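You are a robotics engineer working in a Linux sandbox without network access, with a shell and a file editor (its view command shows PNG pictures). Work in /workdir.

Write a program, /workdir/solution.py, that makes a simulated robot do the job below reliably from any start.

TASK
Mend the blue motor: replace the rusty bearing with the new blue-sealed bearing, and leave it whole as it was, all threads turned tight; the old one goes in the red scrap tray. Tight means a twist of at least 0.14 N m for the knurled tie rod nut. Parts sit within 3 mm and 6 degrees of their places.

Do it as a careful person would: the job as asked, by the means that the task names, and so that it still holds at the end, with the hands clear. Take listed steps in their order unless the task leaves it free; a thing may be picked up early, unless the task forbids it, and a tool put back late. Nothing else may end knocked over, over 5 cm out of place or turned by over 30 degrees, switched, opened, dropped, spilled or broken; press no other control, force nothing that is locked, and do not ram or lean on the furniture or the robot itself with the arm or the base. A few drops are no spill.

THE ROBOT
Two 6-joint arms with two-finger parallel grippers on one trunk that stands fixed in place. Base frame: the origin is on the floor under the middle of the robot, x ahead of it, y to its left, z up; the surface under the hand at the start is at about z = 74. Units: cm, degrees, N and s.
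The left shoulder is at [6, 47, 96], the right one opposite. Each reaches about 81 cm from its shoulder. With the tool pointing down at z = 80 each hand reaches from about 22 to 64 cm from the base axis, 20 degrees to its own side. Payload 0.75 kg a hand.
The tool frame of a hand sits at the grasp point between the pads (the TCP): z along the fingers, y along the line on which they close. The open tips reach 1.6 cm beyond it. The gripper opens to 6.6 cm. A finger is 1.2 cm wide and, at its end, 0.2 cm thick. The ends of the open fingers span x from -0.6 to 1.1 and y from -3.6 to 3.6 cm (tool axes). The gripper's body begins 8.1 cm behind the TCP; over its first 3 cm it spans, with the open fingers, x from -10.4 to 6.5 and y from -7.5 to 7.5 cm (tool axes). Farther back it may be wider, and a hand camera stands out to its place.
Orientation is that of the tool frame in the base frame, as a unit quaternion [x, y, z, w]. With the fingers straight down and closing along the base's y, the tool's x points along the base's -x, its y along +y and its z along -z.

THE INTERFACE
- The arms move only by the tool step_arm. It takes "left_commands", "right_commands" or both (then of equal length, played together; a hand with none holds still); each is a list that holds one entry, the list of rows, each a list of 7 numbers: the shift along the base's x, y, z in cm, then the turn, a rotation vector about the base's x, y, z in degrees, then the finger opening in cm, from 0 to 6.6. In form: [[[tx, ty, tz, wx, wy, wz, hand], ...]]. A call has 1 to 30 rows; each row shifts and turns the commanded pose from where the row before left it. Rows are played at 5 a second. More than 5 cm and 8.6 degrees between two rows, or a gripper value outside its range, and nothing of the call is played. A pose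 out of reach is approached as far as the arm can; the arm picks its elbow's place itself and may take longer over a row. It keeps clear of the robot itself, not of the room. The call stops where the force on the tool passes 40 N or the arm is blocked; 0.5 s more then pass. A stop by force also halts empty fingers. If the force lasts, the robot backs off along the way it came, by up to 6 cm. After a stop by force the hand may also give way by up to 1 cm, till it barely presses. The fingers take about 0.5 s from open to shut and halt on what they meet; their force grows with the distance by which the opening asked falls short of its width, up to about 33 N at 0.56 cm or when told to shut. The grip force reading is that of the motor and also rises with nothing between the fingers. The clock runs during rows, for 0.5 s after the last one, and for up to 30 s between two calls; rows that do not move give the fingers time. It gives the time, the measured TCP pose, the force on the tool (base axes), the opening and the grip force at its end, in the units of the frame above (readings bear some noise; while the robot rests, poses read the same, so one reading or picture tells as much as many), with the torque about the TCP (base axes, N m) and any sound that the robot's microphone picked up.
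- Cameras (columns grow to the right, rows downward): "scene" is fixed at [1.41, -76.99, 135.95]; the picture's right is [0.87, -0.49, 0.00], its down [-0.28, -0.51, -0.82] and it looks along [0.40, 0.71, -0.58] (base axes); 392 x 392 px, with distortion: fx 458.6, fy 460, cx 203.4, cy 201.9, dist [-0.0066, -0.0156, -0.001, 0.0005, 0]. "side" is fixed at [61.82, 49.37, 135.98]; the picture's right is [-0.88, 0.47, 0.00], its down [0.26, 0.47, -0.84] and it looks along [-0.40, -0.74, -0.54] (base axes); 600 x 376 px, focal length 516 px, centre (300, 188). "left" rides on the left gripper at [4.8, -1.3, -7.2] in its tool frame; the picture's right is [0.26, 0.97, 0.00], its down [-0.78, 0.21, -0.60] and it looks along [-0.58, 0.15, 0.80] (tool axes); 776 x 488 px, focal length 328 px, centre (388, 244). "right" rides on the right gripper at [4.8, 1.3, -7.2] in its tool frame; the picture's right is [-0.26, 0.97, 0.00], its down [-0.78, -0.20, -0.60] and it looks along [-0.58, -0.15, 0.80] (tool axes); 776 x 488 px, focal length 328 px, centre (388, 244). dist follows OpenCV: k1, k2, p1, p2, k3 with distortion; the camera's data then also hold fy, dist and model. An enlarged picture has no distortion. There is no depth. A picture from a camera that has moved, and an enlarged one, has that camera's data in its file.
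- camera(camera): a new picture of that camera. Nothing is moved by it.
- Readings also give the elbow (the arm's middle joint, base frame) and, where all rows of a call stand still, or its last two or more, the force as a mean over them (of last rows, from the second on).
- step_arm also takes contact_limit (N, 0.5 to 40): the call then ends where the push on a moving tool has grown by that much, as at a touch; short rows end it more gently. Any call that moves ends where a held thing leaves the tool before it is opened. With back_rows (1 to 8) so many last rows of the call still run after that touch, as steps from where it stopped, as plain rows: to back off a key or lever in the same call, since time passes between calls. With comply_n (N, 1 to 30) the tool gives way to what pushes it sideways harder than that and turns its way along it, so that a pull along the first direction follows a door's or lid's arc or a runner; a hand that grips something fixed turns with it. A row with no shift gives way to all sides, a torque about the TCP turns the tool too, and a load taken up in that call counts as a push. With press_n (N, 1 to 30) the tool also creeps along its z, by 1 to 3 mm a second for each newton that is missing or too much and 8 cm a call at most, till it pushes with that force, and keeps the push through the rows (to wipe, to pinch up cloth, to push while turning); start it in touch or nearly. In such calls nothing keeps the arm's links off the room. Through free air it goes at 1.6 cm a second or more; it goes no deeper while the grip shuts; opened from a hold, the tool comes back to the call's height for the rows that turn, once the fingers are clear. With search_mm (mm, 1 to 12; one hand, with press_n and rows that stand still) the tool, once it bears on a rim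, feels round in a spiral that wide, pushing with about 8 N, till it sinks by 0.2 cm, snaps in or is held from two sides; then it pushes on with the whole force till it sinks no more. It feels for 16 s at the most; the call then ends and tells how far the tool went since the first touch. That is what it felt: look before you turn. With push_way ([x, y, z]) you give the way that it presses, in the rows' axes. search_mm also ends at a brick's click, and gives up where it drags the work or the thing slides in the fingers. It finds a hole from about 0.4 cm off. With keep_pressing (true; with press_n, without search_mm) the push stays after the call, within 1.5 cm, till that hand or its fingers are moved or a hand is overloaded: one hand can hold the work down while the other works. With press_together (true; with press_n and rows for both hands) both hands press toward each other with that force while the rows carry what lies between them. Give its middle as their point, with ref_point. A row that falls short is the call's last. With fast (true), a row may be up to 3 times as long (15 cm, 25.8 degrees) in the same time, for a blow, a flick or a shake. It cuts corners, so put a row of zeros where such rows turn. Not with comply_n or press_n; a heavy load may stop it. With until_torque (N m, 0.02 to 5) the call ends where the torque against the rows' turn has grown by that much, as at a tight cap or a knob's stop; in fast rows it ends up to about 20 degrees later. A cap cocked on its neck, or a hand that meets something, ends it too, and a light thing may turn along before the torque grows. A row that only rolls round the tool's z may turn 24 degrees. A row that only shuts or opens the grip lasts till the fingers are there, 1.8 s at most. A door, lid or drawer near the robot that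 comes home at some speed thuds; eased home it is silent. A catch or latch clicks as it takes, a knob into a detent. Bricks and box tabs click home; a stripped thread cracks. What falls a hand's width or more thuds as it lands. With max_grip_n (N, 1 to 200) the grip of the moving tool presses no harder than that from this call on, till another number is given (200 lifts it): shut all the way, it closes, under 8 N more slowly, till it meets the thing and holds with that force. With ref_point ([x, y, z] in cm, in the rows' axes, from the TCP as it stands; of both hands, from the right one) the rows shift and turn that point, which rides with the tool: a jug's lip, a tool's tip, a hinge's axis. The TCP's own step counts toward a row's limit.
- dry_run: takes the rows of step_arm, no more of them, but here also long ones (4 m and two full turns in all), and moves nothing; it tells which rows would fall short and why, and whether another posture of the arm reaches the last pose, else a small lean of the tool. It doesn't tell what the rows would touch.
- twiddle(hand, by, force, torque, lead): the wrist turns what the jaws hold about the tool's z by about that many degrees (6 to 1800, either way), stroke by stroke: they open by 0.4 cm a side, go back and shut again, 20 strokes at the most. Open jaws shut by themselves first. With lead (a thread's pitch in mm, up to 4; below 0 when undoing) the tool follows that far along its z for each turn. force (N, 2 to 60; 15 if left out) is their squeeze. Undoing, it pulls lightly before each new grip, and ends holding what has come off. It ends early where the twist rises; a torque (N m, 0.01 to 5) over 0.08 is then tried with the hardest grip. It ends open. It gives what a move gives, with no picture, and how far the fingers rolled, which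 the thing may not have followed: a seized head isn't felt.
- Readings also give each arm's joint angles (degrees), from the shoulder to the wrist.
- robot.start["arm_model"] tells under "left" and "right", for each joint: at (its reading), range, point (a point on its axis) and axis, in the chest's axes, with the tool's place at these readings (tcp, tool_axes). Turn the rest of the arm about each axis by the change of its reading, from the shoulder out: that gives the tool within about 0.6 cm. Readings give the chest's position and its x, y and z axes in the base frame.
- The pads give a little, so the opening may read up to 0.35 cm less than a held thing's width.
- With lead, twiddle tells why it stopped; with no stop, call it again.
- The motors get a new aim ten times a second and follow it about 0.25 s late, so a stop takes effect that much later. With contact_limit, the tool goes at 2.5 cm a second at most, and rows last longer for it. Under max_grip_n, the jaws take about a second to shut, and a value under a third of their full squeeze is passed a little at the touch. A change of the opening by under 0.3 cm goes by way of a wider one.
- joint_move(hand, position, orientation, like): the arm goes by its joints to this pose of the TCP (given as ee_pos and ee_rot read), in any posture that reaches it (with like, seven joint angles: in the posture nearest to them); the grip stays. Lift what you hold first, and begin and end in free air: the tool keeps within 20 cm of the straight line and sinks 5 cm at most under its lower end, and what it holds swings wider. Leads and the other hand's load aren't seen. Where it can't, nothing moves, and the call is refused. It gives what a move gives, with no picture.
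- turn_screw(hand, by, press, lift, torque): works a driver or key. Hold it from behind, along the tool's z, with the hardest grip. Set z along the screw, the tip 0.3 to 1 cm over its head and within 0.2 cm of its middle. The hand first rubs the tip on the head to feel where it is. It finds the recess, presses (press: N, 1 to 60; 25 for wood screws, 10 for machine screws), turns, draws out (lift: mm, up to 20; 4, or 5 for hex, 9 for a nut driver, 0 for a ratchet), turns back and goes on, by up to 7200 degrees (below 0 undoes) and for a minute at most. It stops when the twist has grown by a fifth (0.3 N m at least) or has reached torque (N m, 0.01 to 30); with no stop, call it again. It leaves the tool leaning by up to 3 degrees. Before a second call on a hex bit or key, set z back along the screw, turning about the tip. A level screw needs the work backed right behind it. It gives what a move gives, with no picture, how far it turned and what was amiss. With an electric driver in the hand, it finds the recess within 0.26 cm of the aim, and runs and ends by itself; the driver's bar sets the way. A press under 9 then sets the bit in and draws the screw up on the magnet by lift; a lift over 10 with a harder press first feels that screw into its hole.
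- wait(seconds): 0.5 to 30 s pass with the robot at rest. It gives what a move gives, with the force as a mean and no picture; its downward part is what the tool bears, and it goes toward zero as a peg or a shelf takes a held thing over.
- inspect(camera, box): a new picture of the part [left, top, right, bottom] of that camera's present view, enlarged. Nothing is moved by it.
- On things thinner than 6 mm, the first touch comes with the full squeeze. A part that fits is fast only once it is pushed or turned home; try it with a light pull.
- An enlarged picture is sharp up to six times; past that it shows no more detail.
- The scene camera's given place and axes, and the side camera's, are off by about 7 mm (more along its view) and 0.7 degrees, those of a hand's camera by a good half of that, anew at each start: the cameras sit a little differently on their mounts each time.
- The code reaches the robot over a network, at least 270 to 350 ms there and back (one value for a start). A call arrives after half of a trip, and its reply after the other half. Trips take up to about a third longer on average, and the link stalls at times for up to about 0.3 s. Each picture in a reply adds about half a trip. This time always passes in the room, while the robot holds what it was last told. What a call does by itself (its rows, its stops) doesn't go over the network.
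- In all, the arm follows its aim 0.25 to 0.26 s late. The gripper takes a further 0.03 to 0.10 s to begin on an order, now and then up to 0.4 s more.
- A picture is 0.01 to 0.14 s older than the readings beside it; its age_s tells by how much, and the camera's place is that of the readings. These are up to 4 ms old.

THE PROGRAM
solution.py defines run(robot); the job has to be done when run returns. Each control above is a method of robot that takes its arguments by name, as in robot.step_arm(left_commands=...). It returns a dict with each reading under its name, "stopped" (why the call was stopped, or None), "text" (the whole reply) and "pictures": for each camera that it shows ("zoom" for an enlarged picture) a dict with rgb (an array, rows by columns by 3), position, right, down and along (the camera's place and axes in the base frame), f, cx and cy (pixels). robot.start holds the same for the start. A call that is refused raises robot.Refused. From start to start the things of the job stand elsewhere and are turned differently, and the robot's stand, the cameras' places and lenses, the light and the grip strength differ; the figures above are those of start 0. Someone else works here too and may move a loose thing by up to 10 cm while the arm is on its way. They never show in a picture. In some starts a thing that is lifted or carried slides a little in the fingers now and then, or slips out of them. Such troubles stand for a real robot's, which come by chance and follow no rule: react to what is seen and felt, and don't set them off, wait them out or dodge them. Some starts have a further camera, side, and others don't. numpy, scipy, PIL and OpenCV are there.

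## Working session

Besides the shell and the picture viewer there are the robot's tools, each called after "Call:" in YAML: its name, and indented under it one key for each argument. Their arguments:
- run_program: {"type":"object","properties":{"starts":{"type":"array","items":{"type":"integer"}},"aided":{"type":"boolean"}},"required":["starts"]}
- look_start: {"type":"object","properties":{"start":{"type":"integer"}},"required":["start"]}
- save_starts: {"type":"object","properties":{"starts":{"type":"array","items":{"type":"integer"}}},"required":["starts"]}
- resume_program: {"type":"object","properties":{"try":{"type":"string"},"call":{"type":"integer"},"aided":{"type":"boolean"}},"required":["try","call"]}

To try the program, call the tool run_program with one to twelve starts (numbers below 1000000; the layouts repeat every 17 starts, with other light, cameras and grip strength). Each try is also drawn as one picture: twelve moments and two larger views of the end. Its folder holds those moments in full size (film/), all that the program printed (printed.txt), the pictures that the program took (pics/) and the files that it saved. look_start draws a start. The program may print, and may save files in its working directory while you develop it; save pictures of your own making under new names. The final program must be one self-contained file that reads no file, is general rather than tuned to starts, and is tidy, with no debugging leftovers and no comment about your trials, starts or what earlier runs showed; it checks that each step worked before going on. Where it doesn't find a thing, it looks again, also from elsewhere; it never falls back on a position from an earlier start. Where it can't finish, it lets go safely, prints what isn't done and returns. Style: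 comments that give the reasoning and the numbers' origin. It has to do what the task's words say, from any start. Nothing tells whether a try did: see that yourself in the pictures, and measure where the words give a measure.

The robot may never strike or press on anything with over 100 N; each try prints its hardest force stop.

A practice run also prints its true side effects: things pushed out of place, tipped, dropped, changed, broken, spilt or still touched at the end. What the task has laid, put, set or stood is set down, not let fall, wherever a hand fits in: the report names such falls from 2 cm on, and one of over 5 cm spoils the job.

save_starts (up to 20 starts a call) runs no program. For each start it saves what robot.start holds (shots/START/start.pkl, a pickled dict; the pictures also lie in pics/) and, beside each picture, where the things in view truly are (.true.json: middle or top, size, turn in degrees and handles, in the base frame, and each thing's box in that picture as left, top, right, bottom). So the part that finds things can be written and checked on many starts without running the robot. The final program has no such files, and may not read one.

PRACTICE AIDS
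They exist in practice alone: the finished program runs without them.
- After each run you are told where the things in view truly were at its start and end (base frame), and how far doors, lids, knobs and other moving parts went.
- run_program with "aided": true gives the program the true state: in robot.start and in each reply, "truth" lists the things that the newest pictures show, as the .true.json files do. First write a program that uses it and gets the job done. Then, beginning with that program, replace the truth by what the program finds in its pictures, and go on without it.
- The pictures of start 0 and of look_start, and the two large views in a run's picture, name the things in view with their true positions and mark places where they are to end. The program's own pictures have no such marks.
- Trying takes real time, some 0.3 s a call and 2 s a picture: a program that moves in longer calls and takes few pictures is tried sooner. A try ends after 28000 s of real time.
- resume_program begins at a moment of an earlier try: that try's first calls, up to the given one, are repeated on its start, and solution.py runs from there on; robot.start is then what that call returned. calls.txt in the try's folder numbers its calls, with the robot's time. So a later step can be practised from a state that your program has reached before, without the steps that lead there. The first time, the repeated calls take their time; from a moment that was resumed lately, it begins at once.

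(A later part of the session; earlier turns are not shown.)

```bash
cd /workdir; cat src/c_view.py src/d_fit.py
```

```text
# ==================== Frames and pictures

class Pose:
    """A frame: for a part, the middle of its foot with z along its axis. The quality is that of its measurement."""

    def __init__(self, place, rot=np.eye(3), quality=1.0):
        self.place, self.rot, self.quality = np.array(place, float), rot, quality

    def at(self, points):
        return np.asarray(points, float) @ self.rot.T + self.place

    def __matmul__(self, inner):
        return Pose(self.at(inner.place), self.rot @ inner.rot, inner.quality)

    def inverse(self):
        return Pose(-self.place @ self.rot, self.rot.T)

    def shifted(self, shift):
        return Pose(self.place + shift, self.rot, self.quality)

    def spun(self, angle):
        return Pose(self.place, self.rot @ turn(UP * angle), self.quality)

    def spun_toward(self, other, period):
        """This frame, turned about its axis by whole periods (freely for none) to come nearest to another."""
        between = self.rot.T @ other.rot
        angle = heading([between[0, 0] + between[1, 1], between[1, 0] - between[0, 1]])
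        return self.spun(angle - wrap(angle, period) if period else angle)

    def tilt(self):
        return float(np.degrees(np.arccos(np.clip(self.rot[2, 2], -1.0, 1.0))))

    def levelling(self):
        """The least turn that stands this frame upright."""
        axis = np.cross(self.rot[:, 2], UP)
        return turn(axis / max(norm(axis), 1e-9) * self.tilt())

    def upright(self):
        return Pose(self.place, self.levelling() @ self.rot, self.quality)


def camera_pose(picture):
    axes = np.array([picture["right"], picture["down"], picture["along"]], float)
    return Pose(picture["position"], Rotation.from_matrix(axes.T).as_matrix())


class View:
    """A picture with its camera. The fixed cameras' distortion is about a pixel and is left out."""

    def __init__(self, picture, camera=None):
        camera = camera or camera_pose(picture)
        self.rgb = np.asarray(picture["rgb"], np.float32)
        self.place, self.axes = camera.place, camera.rot.T
        self.f, self.centre = float(picture["f"]), np.array([picture["cx"], picture["cy"]], float)
        self.open = np.ones(self.rgb.shape[:2], np.float32)   # 0 where the picture is left out
        self.blurs = {}

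    def project(self, points):
        """Pixels of these points; those behind the camera come to lie far outside the picture."""
        local = (points - self.place) @ self.axes.T
        return self.centre + self.f * local[..., :2] / np.maximum(local[..., 2:], 0.5)

    def blurred(self, sigma):
        if sigma not in self.blurs:
            self.blurs[sigma] = cv2.GaussianBlur(self.rgb, (0, 0), sigma)
        return self.blurs[sigma]

    def cover(self, corners):
        """Leave out what a convex body hides."""
        hull = cv2.convexHull(self.project(corners).astype(np.int32))
        cv2.fillConvexPoly(self.open, hull, 0.0)

    def shows(self, pixels):
        return sample(self.open, pixels, 0.0) > 0.99

    def tone(self, weights):
        """A mix of the colours' logarithms: its steps don't depend on brightness or colour cast."""
        if "log" not in self.blurs:
            self.blurs["log"] = np.log(self.blurred(0.8) + 12.0)   # 12 keeps the grain of dark pixels small
        return np.where(self.open > 0, self.blurs["log"] @ np.asarray(weights, np.float32), np.float32("nan"))


def sample(image, pixels, outside=None):
    """Values of an image between its pixels."""
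    # OpenCV counts from a pixel's middle, and its maps must be under 32767 a side: hence rows of 512.
    flat = pixels.reshape(-1, 2) - 0.5
    padded = np.zeros((-(-len(flat) // 512) * 512, 2), np.float32)
    padded[:len(flat)] = np.clip(flat, -9.0, 2000.0)
    border = cv2.BORDER_REPLICATE if outside is None else cv2.BORDER_CONSTANT
    values = cv2.remap(image, padded.reshape(-1, 512, 2), None, cv2.INTER_LINEAR,
                       borderMode=border, borderValue=outside or 0.0)
    return values.reshape(len(padded), -1)[:len(flat)].reshape(pixels.shape[:-1] + image.shape[2:])


def grid(middle, reaches, step):
    """Points round a middle, as far as the reaches along x, y and z."""
    counts = np.ceil(np.asarray(reaches) / step)
    axes = [np.arange(-count, count + 1) for count in counts]
    return middle + np.stack(np.meshgrid(*axes, indexing="ij"), -1).reshape(-1, 3) * step


def scan(views, weights, inner, outer, places):
    """For each place, how clearly the tone drops from an outline's inner points to its outer ones."""
    score = np.zeros(len(places))
    for view in views:
        tone = view.tone(weights)
        for pair in zip(inner, outer):
            high, low = (sample(tone, view.project(places + point), np.nan) for point in pair)
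            step = np.nan_to_num(high - low)
            # Clipped, so that a whole outline beats a few very strong edges; the small term only breaks ties.
            score += np.clip(step, -1.0, 1.0) + 0.05 * np.clip(step, 0.0, 2.0)
    return score / len(inner)


def find_edges(image, pixels, normals, contrasts, reach):
    """Offset and strength of the best edge along each normal: a peak of the slope, the nearer the better."""
    steps = np.arange(-reach - 1.5, reach + 1.51, 0.5)
    profile = sample(image, pixels[:, None] + normals[:, None] * steps[:, None])
    slope, steps = profile[:, 2:] - profile[:, :-2], steps[1:-1]
    strength = np.where(contrasts.any(1)[:, None], np.einsum("nsc,nc->ns", slope, contrasts),
                        np.linalg.norm(slope, axis=2))
    peaks = (strength[:, 1:-1] >= strength[:, :-2]) & (strength[:, 1:-1] >= strength[:, 2:])
    best = np.argmax(strength[:, 1:-1] * peaks * np.exp(-0.5 * (steps[1:-1] / (0.7 * reach)) ** 2), axis=1)
    rows = np.arange(len(best))
    before, peak, after = (strength[rows, best + k] for k in range(3))
    # The top of the parabola through three samples, which lie half a pixel apart.
    fine = np.clip(0.25 * (before - after) / np.minimum(before - 2 * peak + after, -1e-6), -0.5, 0.5)
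    return steps[best + 1] + fine, peak * peaks[rows, best]
# ==================== Fitting models of edges

# A model is an array with one row for each point of its edges: the point, the edge's direction there, the outward
# direction (3 numbers each), the change of colour going outward (3) and the side from which it is seen (1).
ANY = np.zeros(3)                       # a change of any kind
BRIGHT = np.ones(3) / 3 ** 0.5
BLUE = np.array([-0.6, 0.0, 0.8])
YELLOW = np.array([0.55, 0.25, -0.8])
NEAR, FAR, BOTH = 1, -1, 0              # the half of a ring that faces the camera, the other half, or all of it
CLEAR_EDGE = 5.0                        # grey levels a pixel; several times what the grain leaves after blurring


def circle(radius, height, count):
    """Points round the z axis."""
    angles = (np.arange(count) + 0.25) * 2 * np.pi / count
    return np.c_[radius * np.cos(angles), radius * np.sin(angles), np.full(count, float(height))]


def ring(radius, height, contrast=ANY, half=BOTH, count=48, middle=(0.0, 0.0)):
    """A level circular edge; contrast is the change of colour across it, going outward."""
    out = circle(1.0, 0.0, count)
    return np.c_[out * radius + [*middle, height], np.cross(UP, out), out, np.tile([*contrast, half], (count, 1))]


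def line(start, end, out, contrast=ANY, count=6):
    """A straight edge; contrast is the change of colour across it, going the way of out."""
    start, end = np.array(start, float), np.array(end, float)
    rest = np.r_[(end - start) / norm(end - start), out, contrast, BOTH]
    return np.c_[np.linspace(start, end, count), np.tile(rest, (count, 1))]


def spokes(inner, outer, width, height, contrast, angles, count=6):
    """Both edges of the tops of radial bars."""
    edges = np.vstack([line([inner, side * width / 2, height], [outer, side * width / 2, height], [0, side, 0],
                            contrast, count) for side in (-1, 1)])
    return np.vstack([np.c_[(edges[:, :9].reshape(-1, 3) @ turn(UP * angle).T).reshape(-1, 9), edges[:, 9:]]
                      for angle in angles])


def hidden(points, eye, solids):
    """Which points lie behind one of the upright cylinders (radius, foot, top) on the part's axis."""
    behind = np.zeros(len(points), bool)
    way = eye - points
    for radius, foot, top in solids:
        ends = np.sort((np.array([foot + 0.02, top - 0.02]) - points[:, 2:]) / way[:, 2:], axis=1).clip(0.0, 1.0)
        nearest = -np.sum(points[:, :2] * way[:, :2], axis=1) / np.sum(way[:, :2] ** 2, axis=1)
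        nearest = points[:, :2] + way[:, :2] * nearest.clip(ends[:, 0], ends[:, 1])[:, None]
        behind |= (ends[:, 1] > ends[:, 0]) & (np.linalg.norm(nearest, axis=1) < radius)
    return behind


def edges_in_view(view, edges, solids, pose):
    """The edge points that the picture should show: place, pixel, normal in the picture, contrast."""
    points = pose.at(edges[:, :3])
    pixels = view.project(points)
    along = view.project(points + 0.01 * edges[:, 3:6] @ pose.rot.T) - pixels
    out = view.project(points + 0.01 * edges[:, 6:9] @ pose.rot.T) - pixels
    normals = along[:, ::-1] * [1.0, -1.0] / np.maximum(np.linalg.norm(along, axis=1), 1e-9)[:, None]
    normals *= np.sign(np.sum(normals * out, axis=1))[:, None]
    eye = pose.inverse().at(view.place)
    facing = np.sum((eye - edges[:, :3]) * edges[:, 6:9], axis=1) * edges[:, 12] >= 0
    seen = facing & view.shows(pixels) & ~hidden(edges[:, :3], eye, solids)
    return points[seen], pixels[seen], normals[seen], edges[seen, 9:12]


def fit_edges(view, edges, solids, guess, tilt_doubt, yaw_doubt=5.0, first_reach=0.25, grain=0.012):
    """Pull a model's edges onto the picture's. The quality is the share of them that met one.

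    The guess counts as a measurement too, good to 1 cm and to the doubts in degrees. Edges are sought within
    first_reach cm, then ever nearer; grain is how far, in cm, a true edge may lie off the model's.
    """
    pose = Pose(guess.place, guess.rot, 0.0)
    scale = view.f / max((pose.at(edges[:, :3].mean(axis=0)) - view.place) @ view.axes[2], 3.0)
    noise = max(0.5, grain * scale)
    image = view.blurred(round(float(np.clip(noise, 0.8, 3.0)), 1))
    doubts = np.array([1.0, 1.0, 1.0, tilt_doubt, tilt_doubt, yaw_doubt])
    for reach in np.geomspace(first_reach, 0.04 + 2 * grain, 7):
        points, pixels, normals, contrasts = edges_in_view(view, edges, solids, pose)
        if len(points) < 20:
            return Pose(pose.place, pose.rot, 0.0)
        offsets, strengths = find_edges(image, pixels, normals, contrasts, max(2.0, reach * scale))
        strengths *= max(1.0, min(noise, 3.0))   # the blur has flattened the slopes by as much
        depths = (points - view.place) @ view.axes[2]
        sideways = np.sum(normals * (pixels - view.centre), axis=1) / view.f
        slopes = np.c_[normals, -sideways] @ view.axes * (view.f / depths)[:, None]
        jacobian = np.c_[slopes, np.radians(np.cross(points - pose.place, slopes))]
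        drift = np.r_[pose.place - guess.place, turn_vector(pose.rot @ guess.rot.T)]
        step = np.zeros(6)
        # Least squares in which points far off the fit lose their weight, since they belong to other edges.
        # Neighbours share their errors, so all the points together count as 30 measurements.
        for width in np.geomspace(max(noise, 0.4 * reach * scale), max(noise, 0.12 * reach * scale), 5):
            weights = np.clip(strengths / CLEAR_EDGE, 0.0, 1.0) / (1 + ((offsets - jacobian @ step) / width) ** 2) ** 2
            weights *= 30.0 / len(points) / noise ** 2
            step = np.linalg.solve(jacobian.T @ (jacobian * weights[:, None]) + np.diag(doubts ** -2),
                                   jacobian.T @ (weights * offsets) - drift / doubts ** 2)
        met = (np.abs(offsets - jacobian @ step) < 1.6 * noise) & (strengths > 0.4 * CLEAR_EDGE)
        # A model of which under three tenths are in view is marked down: a few points fit anywhere.
        pose = Pose(pose.place + step[:3], turn(step[3:]) @ pose.rot, met.sum() / max(len(met), 0.3 * len(edges)))
    return pose


def best_spin(view, marks, solids, pose, angles):
    """The turn about its own axis that lays a part's marks on the picture's edges."""
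    reach = max(1.0, 0.06 * view.f / norm(pose.place - view.place))

    def clearness(angle):
        _, pixels, normals, contrasts = edges_in_view(view, marks, solids, pose.spun(angle))
        if not len(pixels):
            return 0.0
        return np.clip(find_edges(view.blurred(0.8), pixels, normals, contrasts, reach)[1], 0.0, 2 * CLEAR_EDGE).sum()
    return pose.spun(max(angles, key=clearness))


def finger_edges(width):
    """The outline of both fingers as the hand's camera sees it, in the tool frame.

    The tips' corners and the slopes of the edges that run up from them are measured in the hand cameras' pictures.
    """
    edges = []
    for side in (-1, 1):
        pad = side * (width / 2 + 0.01)
        near, far, back = np.array([[0.837, pad, 1.6], [-0.109, pad, 1.6], [0.837, pad + side * 0.223, 1.6]])
        up_pad, up_back = np.array([[-0.338, side * 0.088, -1.0], [0.209, side * 0.415, -1.0]])
        edges += [line(0.85 * near + 0.15 * far, 0.15 * near + 0.85 * far, [0, -side * 0.7, 0.7], BRIGHT, 8),
                  line(far + 0.1 * up_pad, far + 2.5 * up_pad, [-0.7, -side * 0.7, 0], BRIGHT, 14),
                  line(back + 0.1 * up_back, back + 1.6 * up_back, [0.7, side * 0.7, 0], BRIGHT, 12)]
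    return np.vstack(edges)


def finger_corners(width, side):
    """Corners of a convex body that covers one finger in the picture, in the tool frame."""
    corners = [(0.9, -0.03, 1.66), (-0.17, -0.03, 1.66), (0.9, 0.28, 1.66), (-0.17, 0.28, 1.66),
               (1.9, 0.3, -3.0), (-1.75, 0.3, -3.0), (1.9, 2.3, -3.0), (-1.75, 2.3, -3.0),
               (2.0, 5.5, -5.5), (-4.0, 5.5, -5.5), (-3.6, 0.45, -6.5)]
    return np.array([(x, side * (width / 2 + y), z) for x, y, z in corners])


def find_camera(picture, stated, width):
    """Where the hand's camera truly sits in the tool frame, from the fingers in its picture.

    Its stated place is off by about 4 mm, twice the play of most parts; 1.2 cm and more each way are searched.
    """
    view, edges = View(picture, stated), finger_edges(width)
    # The fingers are nearly black. Clipped like this, only the step from them to anything lighter is left.
    view.rgb = np.clip(view.rgb.max(axis=2, keepdims=True), 35.0, 90.0).repeat(3, axis=2)
    places = grid(np.zeros(3), [1.5, 1.2, 1.8], 0.1)
    across = 0.15 * edges[:, 6:9]
    score = scan([view], -BRIGHT, edges[:, :3] - across, edges[:, :3] + across, places)
    fingers = fit_edges(view, edges, [], Pose(places[np.argmax(score)]), 0.2, 0.2, 0.15)
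    camera = fingers.inverse() @ stated
    return Pose(camera.place, camera.rot, fingers.quality)
```

```bash
cd /workdir; cat src/e_shapes.py src/f_hand.py
```

```text
# ==================== The things of the job

@dataclass(eq=False)
class Shape:
    """What a kind of thing looks like and how it is held. Heights count from its foot."""

    name: str
    radius: float
    height: float
    tone: tuple                  # weights of the colours' logarithms that make it stand out by 1 or more
    outline: tuple               # pairs of points, just inside and just outside
    spins: tuple = (0.0,)        # turns at which the outline is tried
    rim: np.ndarray = None       # the edges that are fitted first
    details: np.ndarray = None   # the other round edges
    marks: np.ndarray = None     # the edges that show its turn
    period: float = 0.0          # the marks repeat after so many degrees
    solids: tuple = ()           # what hides edges
    grain: float = 0.012         # how rough its edges are
    body: tuple = ()             # cylinders (radius, foot, top) that give its edges whichever way round it lies
    holes: tuple = ()            # rings (radius, height) in their ends
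    width: float = 0.0           # the opening read when it is held
    pinched_from: float = 181.0  # tilted further than this, only its edge can be gripped
    tip: float = 0.0             # height of the fingertips over its foot when it is held
    bite: float = 0.33           # the tool's x on its axis: the middle of the pads
    entry: float = 0.0           # height over its seat at which its foot meets the motor
    play: float = 0.2            # how far off its seat's axis it may come and still enter
    clicks: bool = False         # it snaps onto its seat
    levels: float = 0.0          # doubt of the tilt that a fit gives; 0 where it is too small to level by

    def middle(self, pose):
        return pose.at(UP * self.height / 2)

    def rise(self, tilt):
        """How much higher its middle lies at this tilt than when it stands on an end."""
        return UP * (self.radius - self.height / 2) * (UPSET < tilt < 180.0 - UPSET)

    def lowest(self, pose):
        return min(pose.at(circle(radius, end, 24))[:, 2].min() for radius, *ends in self.body for end in ends)

    def grasp(self, yaw, lean):
        """The tool in the part's frame. It leans only about the closing line, so the pads lie flat."""
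        # The pads bite 1.1 cm beyond the TCP; the tips end at 1.6 cm, between x = -0.11 and 0.84.
        rot = leaning(yaw, lean)
        bite = rot @ [self.bite, 0.0, 1.1]
        lowest = min(rot[2] @ [x, 0.0, 1.6] for x in (-0.11, 0.84))
        return Pose([-bite[0], -bite[1], self.tip - lowest], rot)


# Quality of a fit. Half of the edges are enough for a part where it is expected; clutter can give that much
# too, so a part that was lost has to do better.
SEEN, SURE = 0.5, 0.63
UPSET = 55.0   # tilted further than this, a part has fallen over, and no hand takes it from above as usual


def round_outline(*rings, count=16):
    """Pairs of points on rings, each ring given as (radius on the thing, radius off it, height)."""
    return tuple(np.vstack([circle(ring_[k], ring_[2], count) for ring_ in rings]) for k in (0, 1))


def straight_outline(corners, margin, count):
    """Pairs of points along the sides between these corners, which run anticlockwise round a flat face."""
    corners, pairs = np.array(corners, float), []
    normal = np.cross(corners[1] - corners[0], corners[2] - corners[1])
    for start, end in zip(corners, corners[1:]):
        out = np.cross(end - start, normal)
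        points = start + np.linspace(0.15, 0.85, count)[:, None] * (end - start)
        pairs.append([points - margin * out / norm(out), points + margin * out / norm(out)])
    return tuple(np.concatenate(pairs, axis=1))


# Blue, with a grille of rings and twelve bars. Too wide for the gripper, so it is held by the knob in its middle.
COWL = Shape(
    "cowl", 6.15, 7.8, (-1.7, 0.0, 1.7), round_outline((5.5, 6.7, 6.4)),
    rim=ring(6.0, 6.46, -BLUE, FAR),
    details=np.vstack([ring(4.96, 6.24, BLUE, NEAR)]
                      + [ring(radius - 0.116, 6.5, BLUE, NEAR, 36) for radius in (2.32, 3.015, 3.71, 4.405)]
                      + [ring(radius + 0.116, 6.5, -BLUE, FAR, 36) for radius in (2.32, 3.015, 3.71, 4.405)]),
    marks=spokes(2.67, 4.06, 0.26, 6.5, -BLUE, range(0, 360, 30), 3), period=30.0, solids=((1.65, 6.3, 7.8),),
    body=((6.05, 0.0, 6.46), (1.7, 6.46, 7.8)), holes=((5.85, 0.0),), pinched_from=180.0 - UPSET,
    width=3.28, tip=6.65, entry=6.0, clicks=True, levels=0.4)
# Cream, with eight blades. It is held by its hub, above the blades.
FAN = Shape(
    "fan", 4.8, 2.7, (3.0, 3.0, -6.0), round_outline((4.2, 5.4, 0.3)),
    rim=np.vstack([ring(4.77, 0.33, -YELLOW, FAR), ring(4.77, 0.12, -YELLOW, NEAR)]),
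    details=np.vstack([ring(1.185, 2.65, ANY, FAR, 24), ring(1.2, 2.65, -BRIGHT, NEAR, 24)]),
    marks=spokes(2.3, 4.4, 0.19, 1.4, -BRIGHT, range(0, 360, 45)), period=45.0, solids=((1.15, 0.0, 2.6),),
    body=((4.77, 0.0, 0.33), (1.2, 0.33, 2.65)), holes=((0.55, 0.0),), pinched_from=UPSET,
    width=2.23, tip=1.55, entry=2.1, clicks=True, levels=0.5)
# Brass: a knurled head on a narrower hub. Its axis is kept near the tool's, about which the wrist rolls.
NUT = Shape(
    "nut", 1.1, 2.05, (-2.5, 5.0, -2.5), round_outline((0.7, 1.5, 1.9), count=12),
    rim=np.vstack([ring(1.075, 1.96, -YELLOW, FAR, 71), ring(1.075, 0.96, -YELLOW, NEAR, 71)]),
    details=np.vstack([ring(0.317, 2.0, ANY, BOTH, 36), ring(1.045, 2.0, ANY, NEAR, 71)]), grain=0.025,
    body=((0.63, 0.0, 1.0), (1.07, 1.0, 2.0)), holes=((0.317, 0.0), (0.317, 2.0)),
    width=2.07, tip=0.75, bite=0.1, entry=1.35, play=0.12)
# Light metal, with six ribs and a hole for each tie rod. It is held by the boss over the bearing.
SHIELD = Shape(
    "end shield", 5.6, 2.0, (2.0, 2.0, 2.0), round_outline((5.2, 6.0, 0.55), (1.3, 0.4, 1.9)),
    rim=np.vstack([ring(5.62, 0.58, ANY, FAR), ring(5.62, 0.0, ANY, NEAR)]),
    details=np.vstack([ring(2.088, 1.93, ANY, FAR), ring(2.0, 1.93, ANY, NEAR), ring(0.767, 1.93, BRIGHT, NEAR, 24)]),
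    marks=np.vstack([spokes(2.5, 4.8, 0.345, 0.65, BRIGHT, (50, 90, 130, 230, 270, 310))]
                    + [ring(0.333, 0.58, BRIGHT, count=12, middle=(x, 0.0)) for x in (-4.5, 4.5)]),
    period=180.0, solids=((1.95, 0.0, 1.85),),
    body=((5.62, 0.0, 0.58), (2.05, 0.58, 1.93)), holes=((1.62, 0.0),), pinched_from=UPSET,
    width=4.12, tip=0.85, entry=5.0, levels=0.4)
# The bearings are told apart by their seals: rust red against blue. They are held by the outer ring.
OLD_BEARING = Shape(
    "rusty bearing", 1.6, 1.0, (3.0, -3.0, 0.0), round_outline((1.15, 2.1, 0.9), (1.15, 0.2, 0.9), count=12),
    rim=np.vstack([ring(1.6, 0.93, ANY, FAR), ring(1.6, 0.0, ANY, NEAR)]),
    details=np.vstack([ring(1.4, 0.9, BRIGHT), ring(0.837, 0.9, -BRIGHT), ring(0.603, 0.9, ANY, NEAR)]),
    width=3.04, tip=0.2, entry=4.6, levels=1.0)
NEW_BEARING = Shape(
    "new bearing", 1.6, 1.0, (-1.25, -1.25, 2.5), round_outline((1.1, 1.8, 0.9), (1.1, 0.4, 0.9), count=12),
    rim=np.vstack([ring(1.372, 0.88, -BLUE), ring(0.85, 0.88, BLUE)]),
    details=np.vstack([ring(1.6, 0.93, ANY, FAR), ring(1.6, 0.0, ANY, NEAR), ring(0.6, 0.88, ANY, NEAR)]),
    width=3.04, tip=0.2, entry=4.6, levels=0.8)
BEARINGS = (OLD_BEARING, NEW_BEARING)
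# The ring of copper windings in the open motor; its frame is that of the bearing on the shaft.
STATOR = Shape(
    "open motor", 4.5, 0.1, (3.0, -3.0, 0.0), round_outline((3.5, 4.8, -0.6), (3.0, 1.85, -0.8)),
    rim=ring(4.23, -0.5, BRIGHT, count=72), details=ring(2.17, -0.7, -BRIGHT), solids=((0.55, -0.4, 4.2),))
# These three are only found by their outlines: the red tray of 12 by 10 cm, the whole motor, and the face of the
# leaflet that stands aslant behind it, which the hands must keep off.
TRAY = Shape(
    "scrap tray", 7.8, 3.0, (1.3, -1.3, 0.0),
    straight_outline([(6, 5, 3), (-6, 5, 3), (-6, -5, 3), (6, -5, 3), (6, 5, 3)], 0.9, 4), tuple(range(0, 180, 12)))
MOTOR = Shape("motor", 9.5, 17.4, (-1.7, 0.0, 1.7),
              round_outline((4.5, 8.0, 16.0), (4.5, 8.0, 11.0), (4.5, 8.5, 5.0), count=12))
LEAFLET = Shape(
    "leaflet", 23.0, 26.5, (3.2, 1.5, -2.2),
    straight_outline([(5.5, 21, 26.5), (-9.4, 21, 0), (-9.4, -21, 0), (5.5, -21, 26.5)], 1.8, 8),
    tuple(range(-36, 37, 4)))


def spot(views, shape, places):
    """The place and turn at which a shape's outline stands out most."""
    best = Pose(places[0], quality=0.0)
    for spin in shape.spins:
        rot = turn(UP * spin)
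        score = scan(views, shape.tone, shape.outline[0] @ rot.T, shape.outline[1] @ rot.T, places)
        if score.max() > best.quality:
            best = Pose(places[np.argmax(score)], rot, float(score.max()))
    return best


def scan_step(shape):
    """A third of the width of a shape's outline: with places this close, one of them has the edge within it."""
    return norm(shape.outline[0][0] - shape.outline[1][0]) / 3


def fit_shape(view, shape, guess, tilt_doubt, spin_doubt, solids=()):
    """A part's pose from a rough one: first by its rim, then by all its edges."""
    solids = shape.solids + tuple(solids)
    rough = fit_edges(view, shape.rim, solids, guess, tilt_doubt, 0.1, 1.5 * scan_step(shape), 2 * shape.grain)
    edges = np.vstack([shape.rim, shape.details])
    pose = fit_edges(view, edges, solids, Pose(rough.place, guess.rot if tilt_doubt < 1 else rough.rot),
                     tilt_doubt, 0.1, 0.25, shape.grain)
    reach = min(spin_doubt, shape.period / 2)
    # No round for a part without marks; two where the turn is sought widely, as the first also betters the place.
    for _ in range(int(np.ceil(reach / 50.0))):
        pose = best_spin(view, shape.marks, solids, pose, np.arange(-reach, reach, 1.0))
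        pose = fit_edges(view, np.vstack([edges, shape.marks]), solids, pose, tilt_doubt, 3.0, 0.15, shape.grain)
    return pose


def best_fit(poses):
    """The best of these fits; they are made in turn till one is clearly right."""
    best = Pose(np.zeros(3), quality=-1.0)
    for pose in poses:
        best = max(best, pose, key=lambda each: each.quality)
        if best.quality > SURE:
            break
    return best


NUT_TILTS = (0.0, 66.0, 90.0, 180.0)      # a nut rests on its hub, on both rims, on its knurl or on its head
LEANING_TILTS = (0.0, 15.0, 32.0, 50.0)   # a part that leans on something; a fit bridges these gaps
UPSET_TILTS = (90.0, 160.0, 180.0)        # a wide part on its side, on its knob and its rim, or on its knob alone


def body_edges(view, shape, pose):
    """The edges that this picture shows of a part that lies any way round."""
    eye, edges = pose.inverse().at(view.place), [ring(*hole, count=16) for hole in shape.holes]
    for radius, foot, top in shape.body:
        for height, way in ((foot, -1.0), (top, 1.0)):
            edges.append(ring(radius, height, count=int(48 * radius / shape.radius)))
            edges[-1][:, 8] = way
        for side in (-1, 1):   # the two lines along which the view grazes the cylinder
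            out = turn(UP * (heading(eye) + side * np.degrees(np.arccos(min(1.0, radius / norm(eye[:2]))))))[:, 0]
            count = max(2, int(9 * (top - foot) / shape.radius))
            edges.append(line(radius * out + UP * (foot + 0.1), radius * out + UP * (top - 0.1), out, count=count))
    edges = np.vstack(edges)
    return edges[~hidden(edges[:, :3], eye, [(radius - 0.04, foot, top) for radius, foot, top in shape.body])]


def body_outline(view, shape, pose):
    """Pairs of points either side of the edges that have nothing of the part behind them."""
    edges, eye = body_edges(view, shape, pose), pose.inverse().at(view.place)
    beyond = 2 * (edges[:, :3] + 0.05 * edges[:, 6:9]) - eye
    middle = UP * shape.height / 2
    points = edges[~hidden(beyond, eye, shape.body)][::4, :3] - middle
    return [middle + points * (1.0 + side * 1.1 * scan_step(shape) / shape.radius) for side in (-1, 1)]


def fit_tilted(view, shape, pose, tilt_doubt):
    """A part's pose from a rough one, where it need not be upright."""
    if shape is not NUT and pose.tilt() < UPSET:
        return fit_shape(view, shape, fit_shape(view, shape, pose, tilt_doubt, 0.0), tilt_doubt / 2, 180.0)
    for reach in np.geomspace(max(0.4, shape.radius / 5), 0.15, 3):
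        pose = fit_edges(view, body_edges(view, shape, pose), (), pose, tilt_doubt, 12.0, reach, 0.025)
    return pose


def fit_fallen(view, shape, middles, tilts, tilt_doubt):
    """The pose of a part that may have fallen over; stood up, its middle would be near one of these places."""
    guesses = []
    for tilt in tilts:
        tries = []
        for way in np.arange(0.0, 360.0, 20.0) if tilt % 180 else [0.0]:
            rot = turn(turn(UP * way) @ [0.0, tilt, 0.0])
            feet = middles + shape.rise(tilt) - rot[:, 2] * shape.height / 2
            by_body = shape is NUT or tilt > UPSET
            inner, outer = body_outline(view, shape, Pose(feet.mean(axis=0), rot)) if by_body else shape.outline
            score = scan([view], shape.tone, inner @ rot.T, outer @ rot.T, feet)
            tries.append(Pose(feet[np.argmax(score)], rot, score.max()))
        guesses += sorted(tries, key=lambda pose: -pose.quality)[:5]
    fits = [fit_tilted(view, shape, guess, tilt_doubt) for guess in guesses]
    # A wrong tilt can fit well at a wrong depth, so a middle off the expected heights counts against it.
    best = max(fits, key=lambda fit: fit.quality
               - 0.2 * np.abs(middles + shape.rise(fit.tilt()) - shape.middle(fit))[:, 2].min())
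    # On its head, a nut shows all the edges of an upright one and fits about as well as that. An upright one lacks
    # the hub's edges, a third of them. So between these two, the one on its head is given a lead.
    on_end = [fit for fit in fits if abs(fit.rot[2, 2]) > 0.95]
    if shape is NUT and best in on_end:
        return max(on_end, key=lambda fit: fit.quality + 0.1 * (fit.tilt() > 90.0))
    return best
# ==================== The hands

WRIST, ARM_LENGTH = 19.97, 60.59   # TCP to wrist, and shoulder to wrist with the arm stretched, from the arm model
# Shoulder to wrist: 1 cm over the folded arm's length; with room left for corrections; just short of stretched.
LEAST_REACH, EASY_REACH, FULL_REACH = 27.5, 58.8, 60.2
PAD = np.array([0.33, 0.0, 1.1])   # the middle of the pads in the tool frame, measured with the fingers' outline
# Points on the gripper's body, on its camera and on the wrist behind them.
BODY = np.array([(x, y, -8.1) for x in np.linspace(-10.4, 6.5, 6) for y in np.linspace(-7.5, 7.5, 6)]
                + [(x, y, -6.3) for x in (3.5, 6.5) for y in (-3.5, 0.0, 3.5)]
                + [(x, y, z) for x in (-8.0, 0.0, 6.0) for y in (-6.0, 0.0, 6.0) for z in (-13.0, -19.0)])


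def finger_points(opening):
    """Points on the outside of the fingers, in the tool frame; they widen as in finger_edges."""
    return np.array([(x, side * (opening / 2 + 0.25 + 0.415 * back), 1.6 - back) for side in (-1, 1)
                     for back in (0.0, 1.5, 3.0, 5.0, 7.0) for x in (-0.2 - 0.34 * back, 0.9 + 0.21 * back)])


class Hand(Arm):
    """An arm with its camera. Its poses are levelled: the slant of its readings is taken out."""

    def __init__(self, robot, side):
        super().__init__(robot, side)
        # (place, slant, doubt). Till a part has been measured, the tool may lean 2 to 6 degrees from its reading.
        self.levellings = [(self.place, np.zeros(3), 4.0)]
        self.first_picture = robot.start["pictures"][side]
        self.stated_camera = self.tool.inverse() @ camera_pose(self.first_picture)
        self.camera = find_camera(self.first_picture, self.stated_camera, self.width)
        self.resting = False
        self.part = self.grasp = None   # what it holds, and the tool's pose in that part's frame

    @property
    def tool(self):
        return Pose(self.place, self.slant(self.place)[0] @ self.rot)

    def slant(self, place):
        """The turn from the read tool to the true one at a place, and its doubt, from the nearest levellings."""
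        # The slant comes from the joints, so it turns with the arm, and it changes by about a degree in 15 cm.
        places, slants, doubts = map(np.array, zip(*self.levellings))
        doubts = np.hypot(doubts, np.linalg.norm(places - place, axis=1) / 15.0)
        return turn(turn(UP * self.azimuth(place)) @ np.average(slants, 0, doubts ** -4)), doubts.min()

    def holds(self, part):
        """Whether the fingers are shut on this part."""
        least, most = part.widths()
        return self.opening == 0.0 and least < self.width < most

    def azimuth(self, place):
        """The direction in which the arm points to reach a place."""
        return heading(place - self.chain.shoulder)

    def distance(self, place):
        return norm((place - self.chain.shoulder)[:2])

    def upright(self, place, roll=0.0):
        """The tool pointing down at a place; with no roll, its camera is on the shoulder's side."""
        return Pose(place, turn(UP * (self.azimuth(place) + roll)) @ DOWN)

    def roll(self, tool):
        """The tool's turn about the vertical, counted from the arm's direction."""
        return wrap(heading(np.cross(tool.rot[:, 1], UP)) - self.azimuth(tool.place))

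    def stretch(self, tool):
        """The distance from shoulder to wrist with the tool in this pose."""
        return norm(tool.place - WRIST * self.slant(tool.place)[0].T @ tool.rot[:, 2] - self.chain.shoulder)

    def wrist_angles(self, tool):
        """How far the wrist bends down from the forearm, in the arm's plane, and how far it rolls."""
        wrist = tool.place - WRIST * tool.rot[:, 2] - self.chain.shoulder
        dip = np.arccos(min(1.0, norm(wrist) / ARM_LENGTH)) - np.arcsin(wrist[2] / norm(wrist))
        rot = (turn(UP * heading(wrist)) @ turn([0.0, np.degrees(dip), 0.0])).T @ tool.rot
        hinge = np.cross([1.0, 0.0, 0.0], rot[:, 2]) @ rot
        return heading([rot[0, 2], -rot[2, 2]]), heading([hinge[1], -hinge[0]])

    def go(self, tool, **options):
        """Move to a pose; at the end of its reach the tool leans outward about its tips as far as it must."""
        self.resting = False
        tips = tool.at([0.0, 0.0, 1.6])
        lean = turn(turn(UP * self.azimuth(tips)) @ [0.0, -0.25, 0.0])
        for _ in range(160):   # up to 40 degrees
            if self.stretch(tool) <= FULL_REACH:
                break
            tool = Pose(tips + lean @ (tool.place - tips), lean @ tool.rot)
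        else:
            raise Trouble(f"the {self.side} arm doesn't reach there")
        self.move(tool.place, self.slant(tool.place)[0].T @ tool.rot, **options)
        if self.part and not self.holds(self.part):
            raise Trouble(f"the {self.part.shape.name} has left the fingers")

    def view(self, points=None):
        """A new picture, enlarged round these points, without what the fingers hide."""
        camera = self.tool @ self.camera
        size = np.array(np.shape(self.first_picture["rgb"])[1::-1])
        share = 1.0
        if points is not None:
            pixels = View(self.first_picture, camera).project(points).clip(0.0, size)
            share = max(1 / 6, *(np.ptp(pixels, axis=0) / size))   # a picture is sharp up to six times enlarged
        if share > 0.9:
            picture = self.robot.camera(camera=self.side)["pictures"][self.side]
        else:
            corner = np.clip((pixels.min(axis=0) + pixels.max(axis=0) - share * size) / 2, 0.0, (1 - share) * size)
            box = [int(v) for v in (*corner, *(corner + share * size))]
            picture = self.robot.inspect(camera=self.side, box=box)["pictures"]["zoom"]
        view = View(picture, camera)
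        for side in (-1, 1):
            view.cover(self.tool.at(finger_corners(self.width, side)))
        return view

    def level(self, pose, doubt):
        """Learn the slant from how an upright part seems to lean. Gives the part's upright pose."""
        before = self.tool
        if doubt:
            slant = turn_vector(pose.levelling() @ before.rot @ self.rot.T)
            self.levellings.append((self.place, turn(-UP * self.azimuth(self.place)) @ slant, doubt))
        return (self.tool @ before.inverse() @ pose).upright()
```

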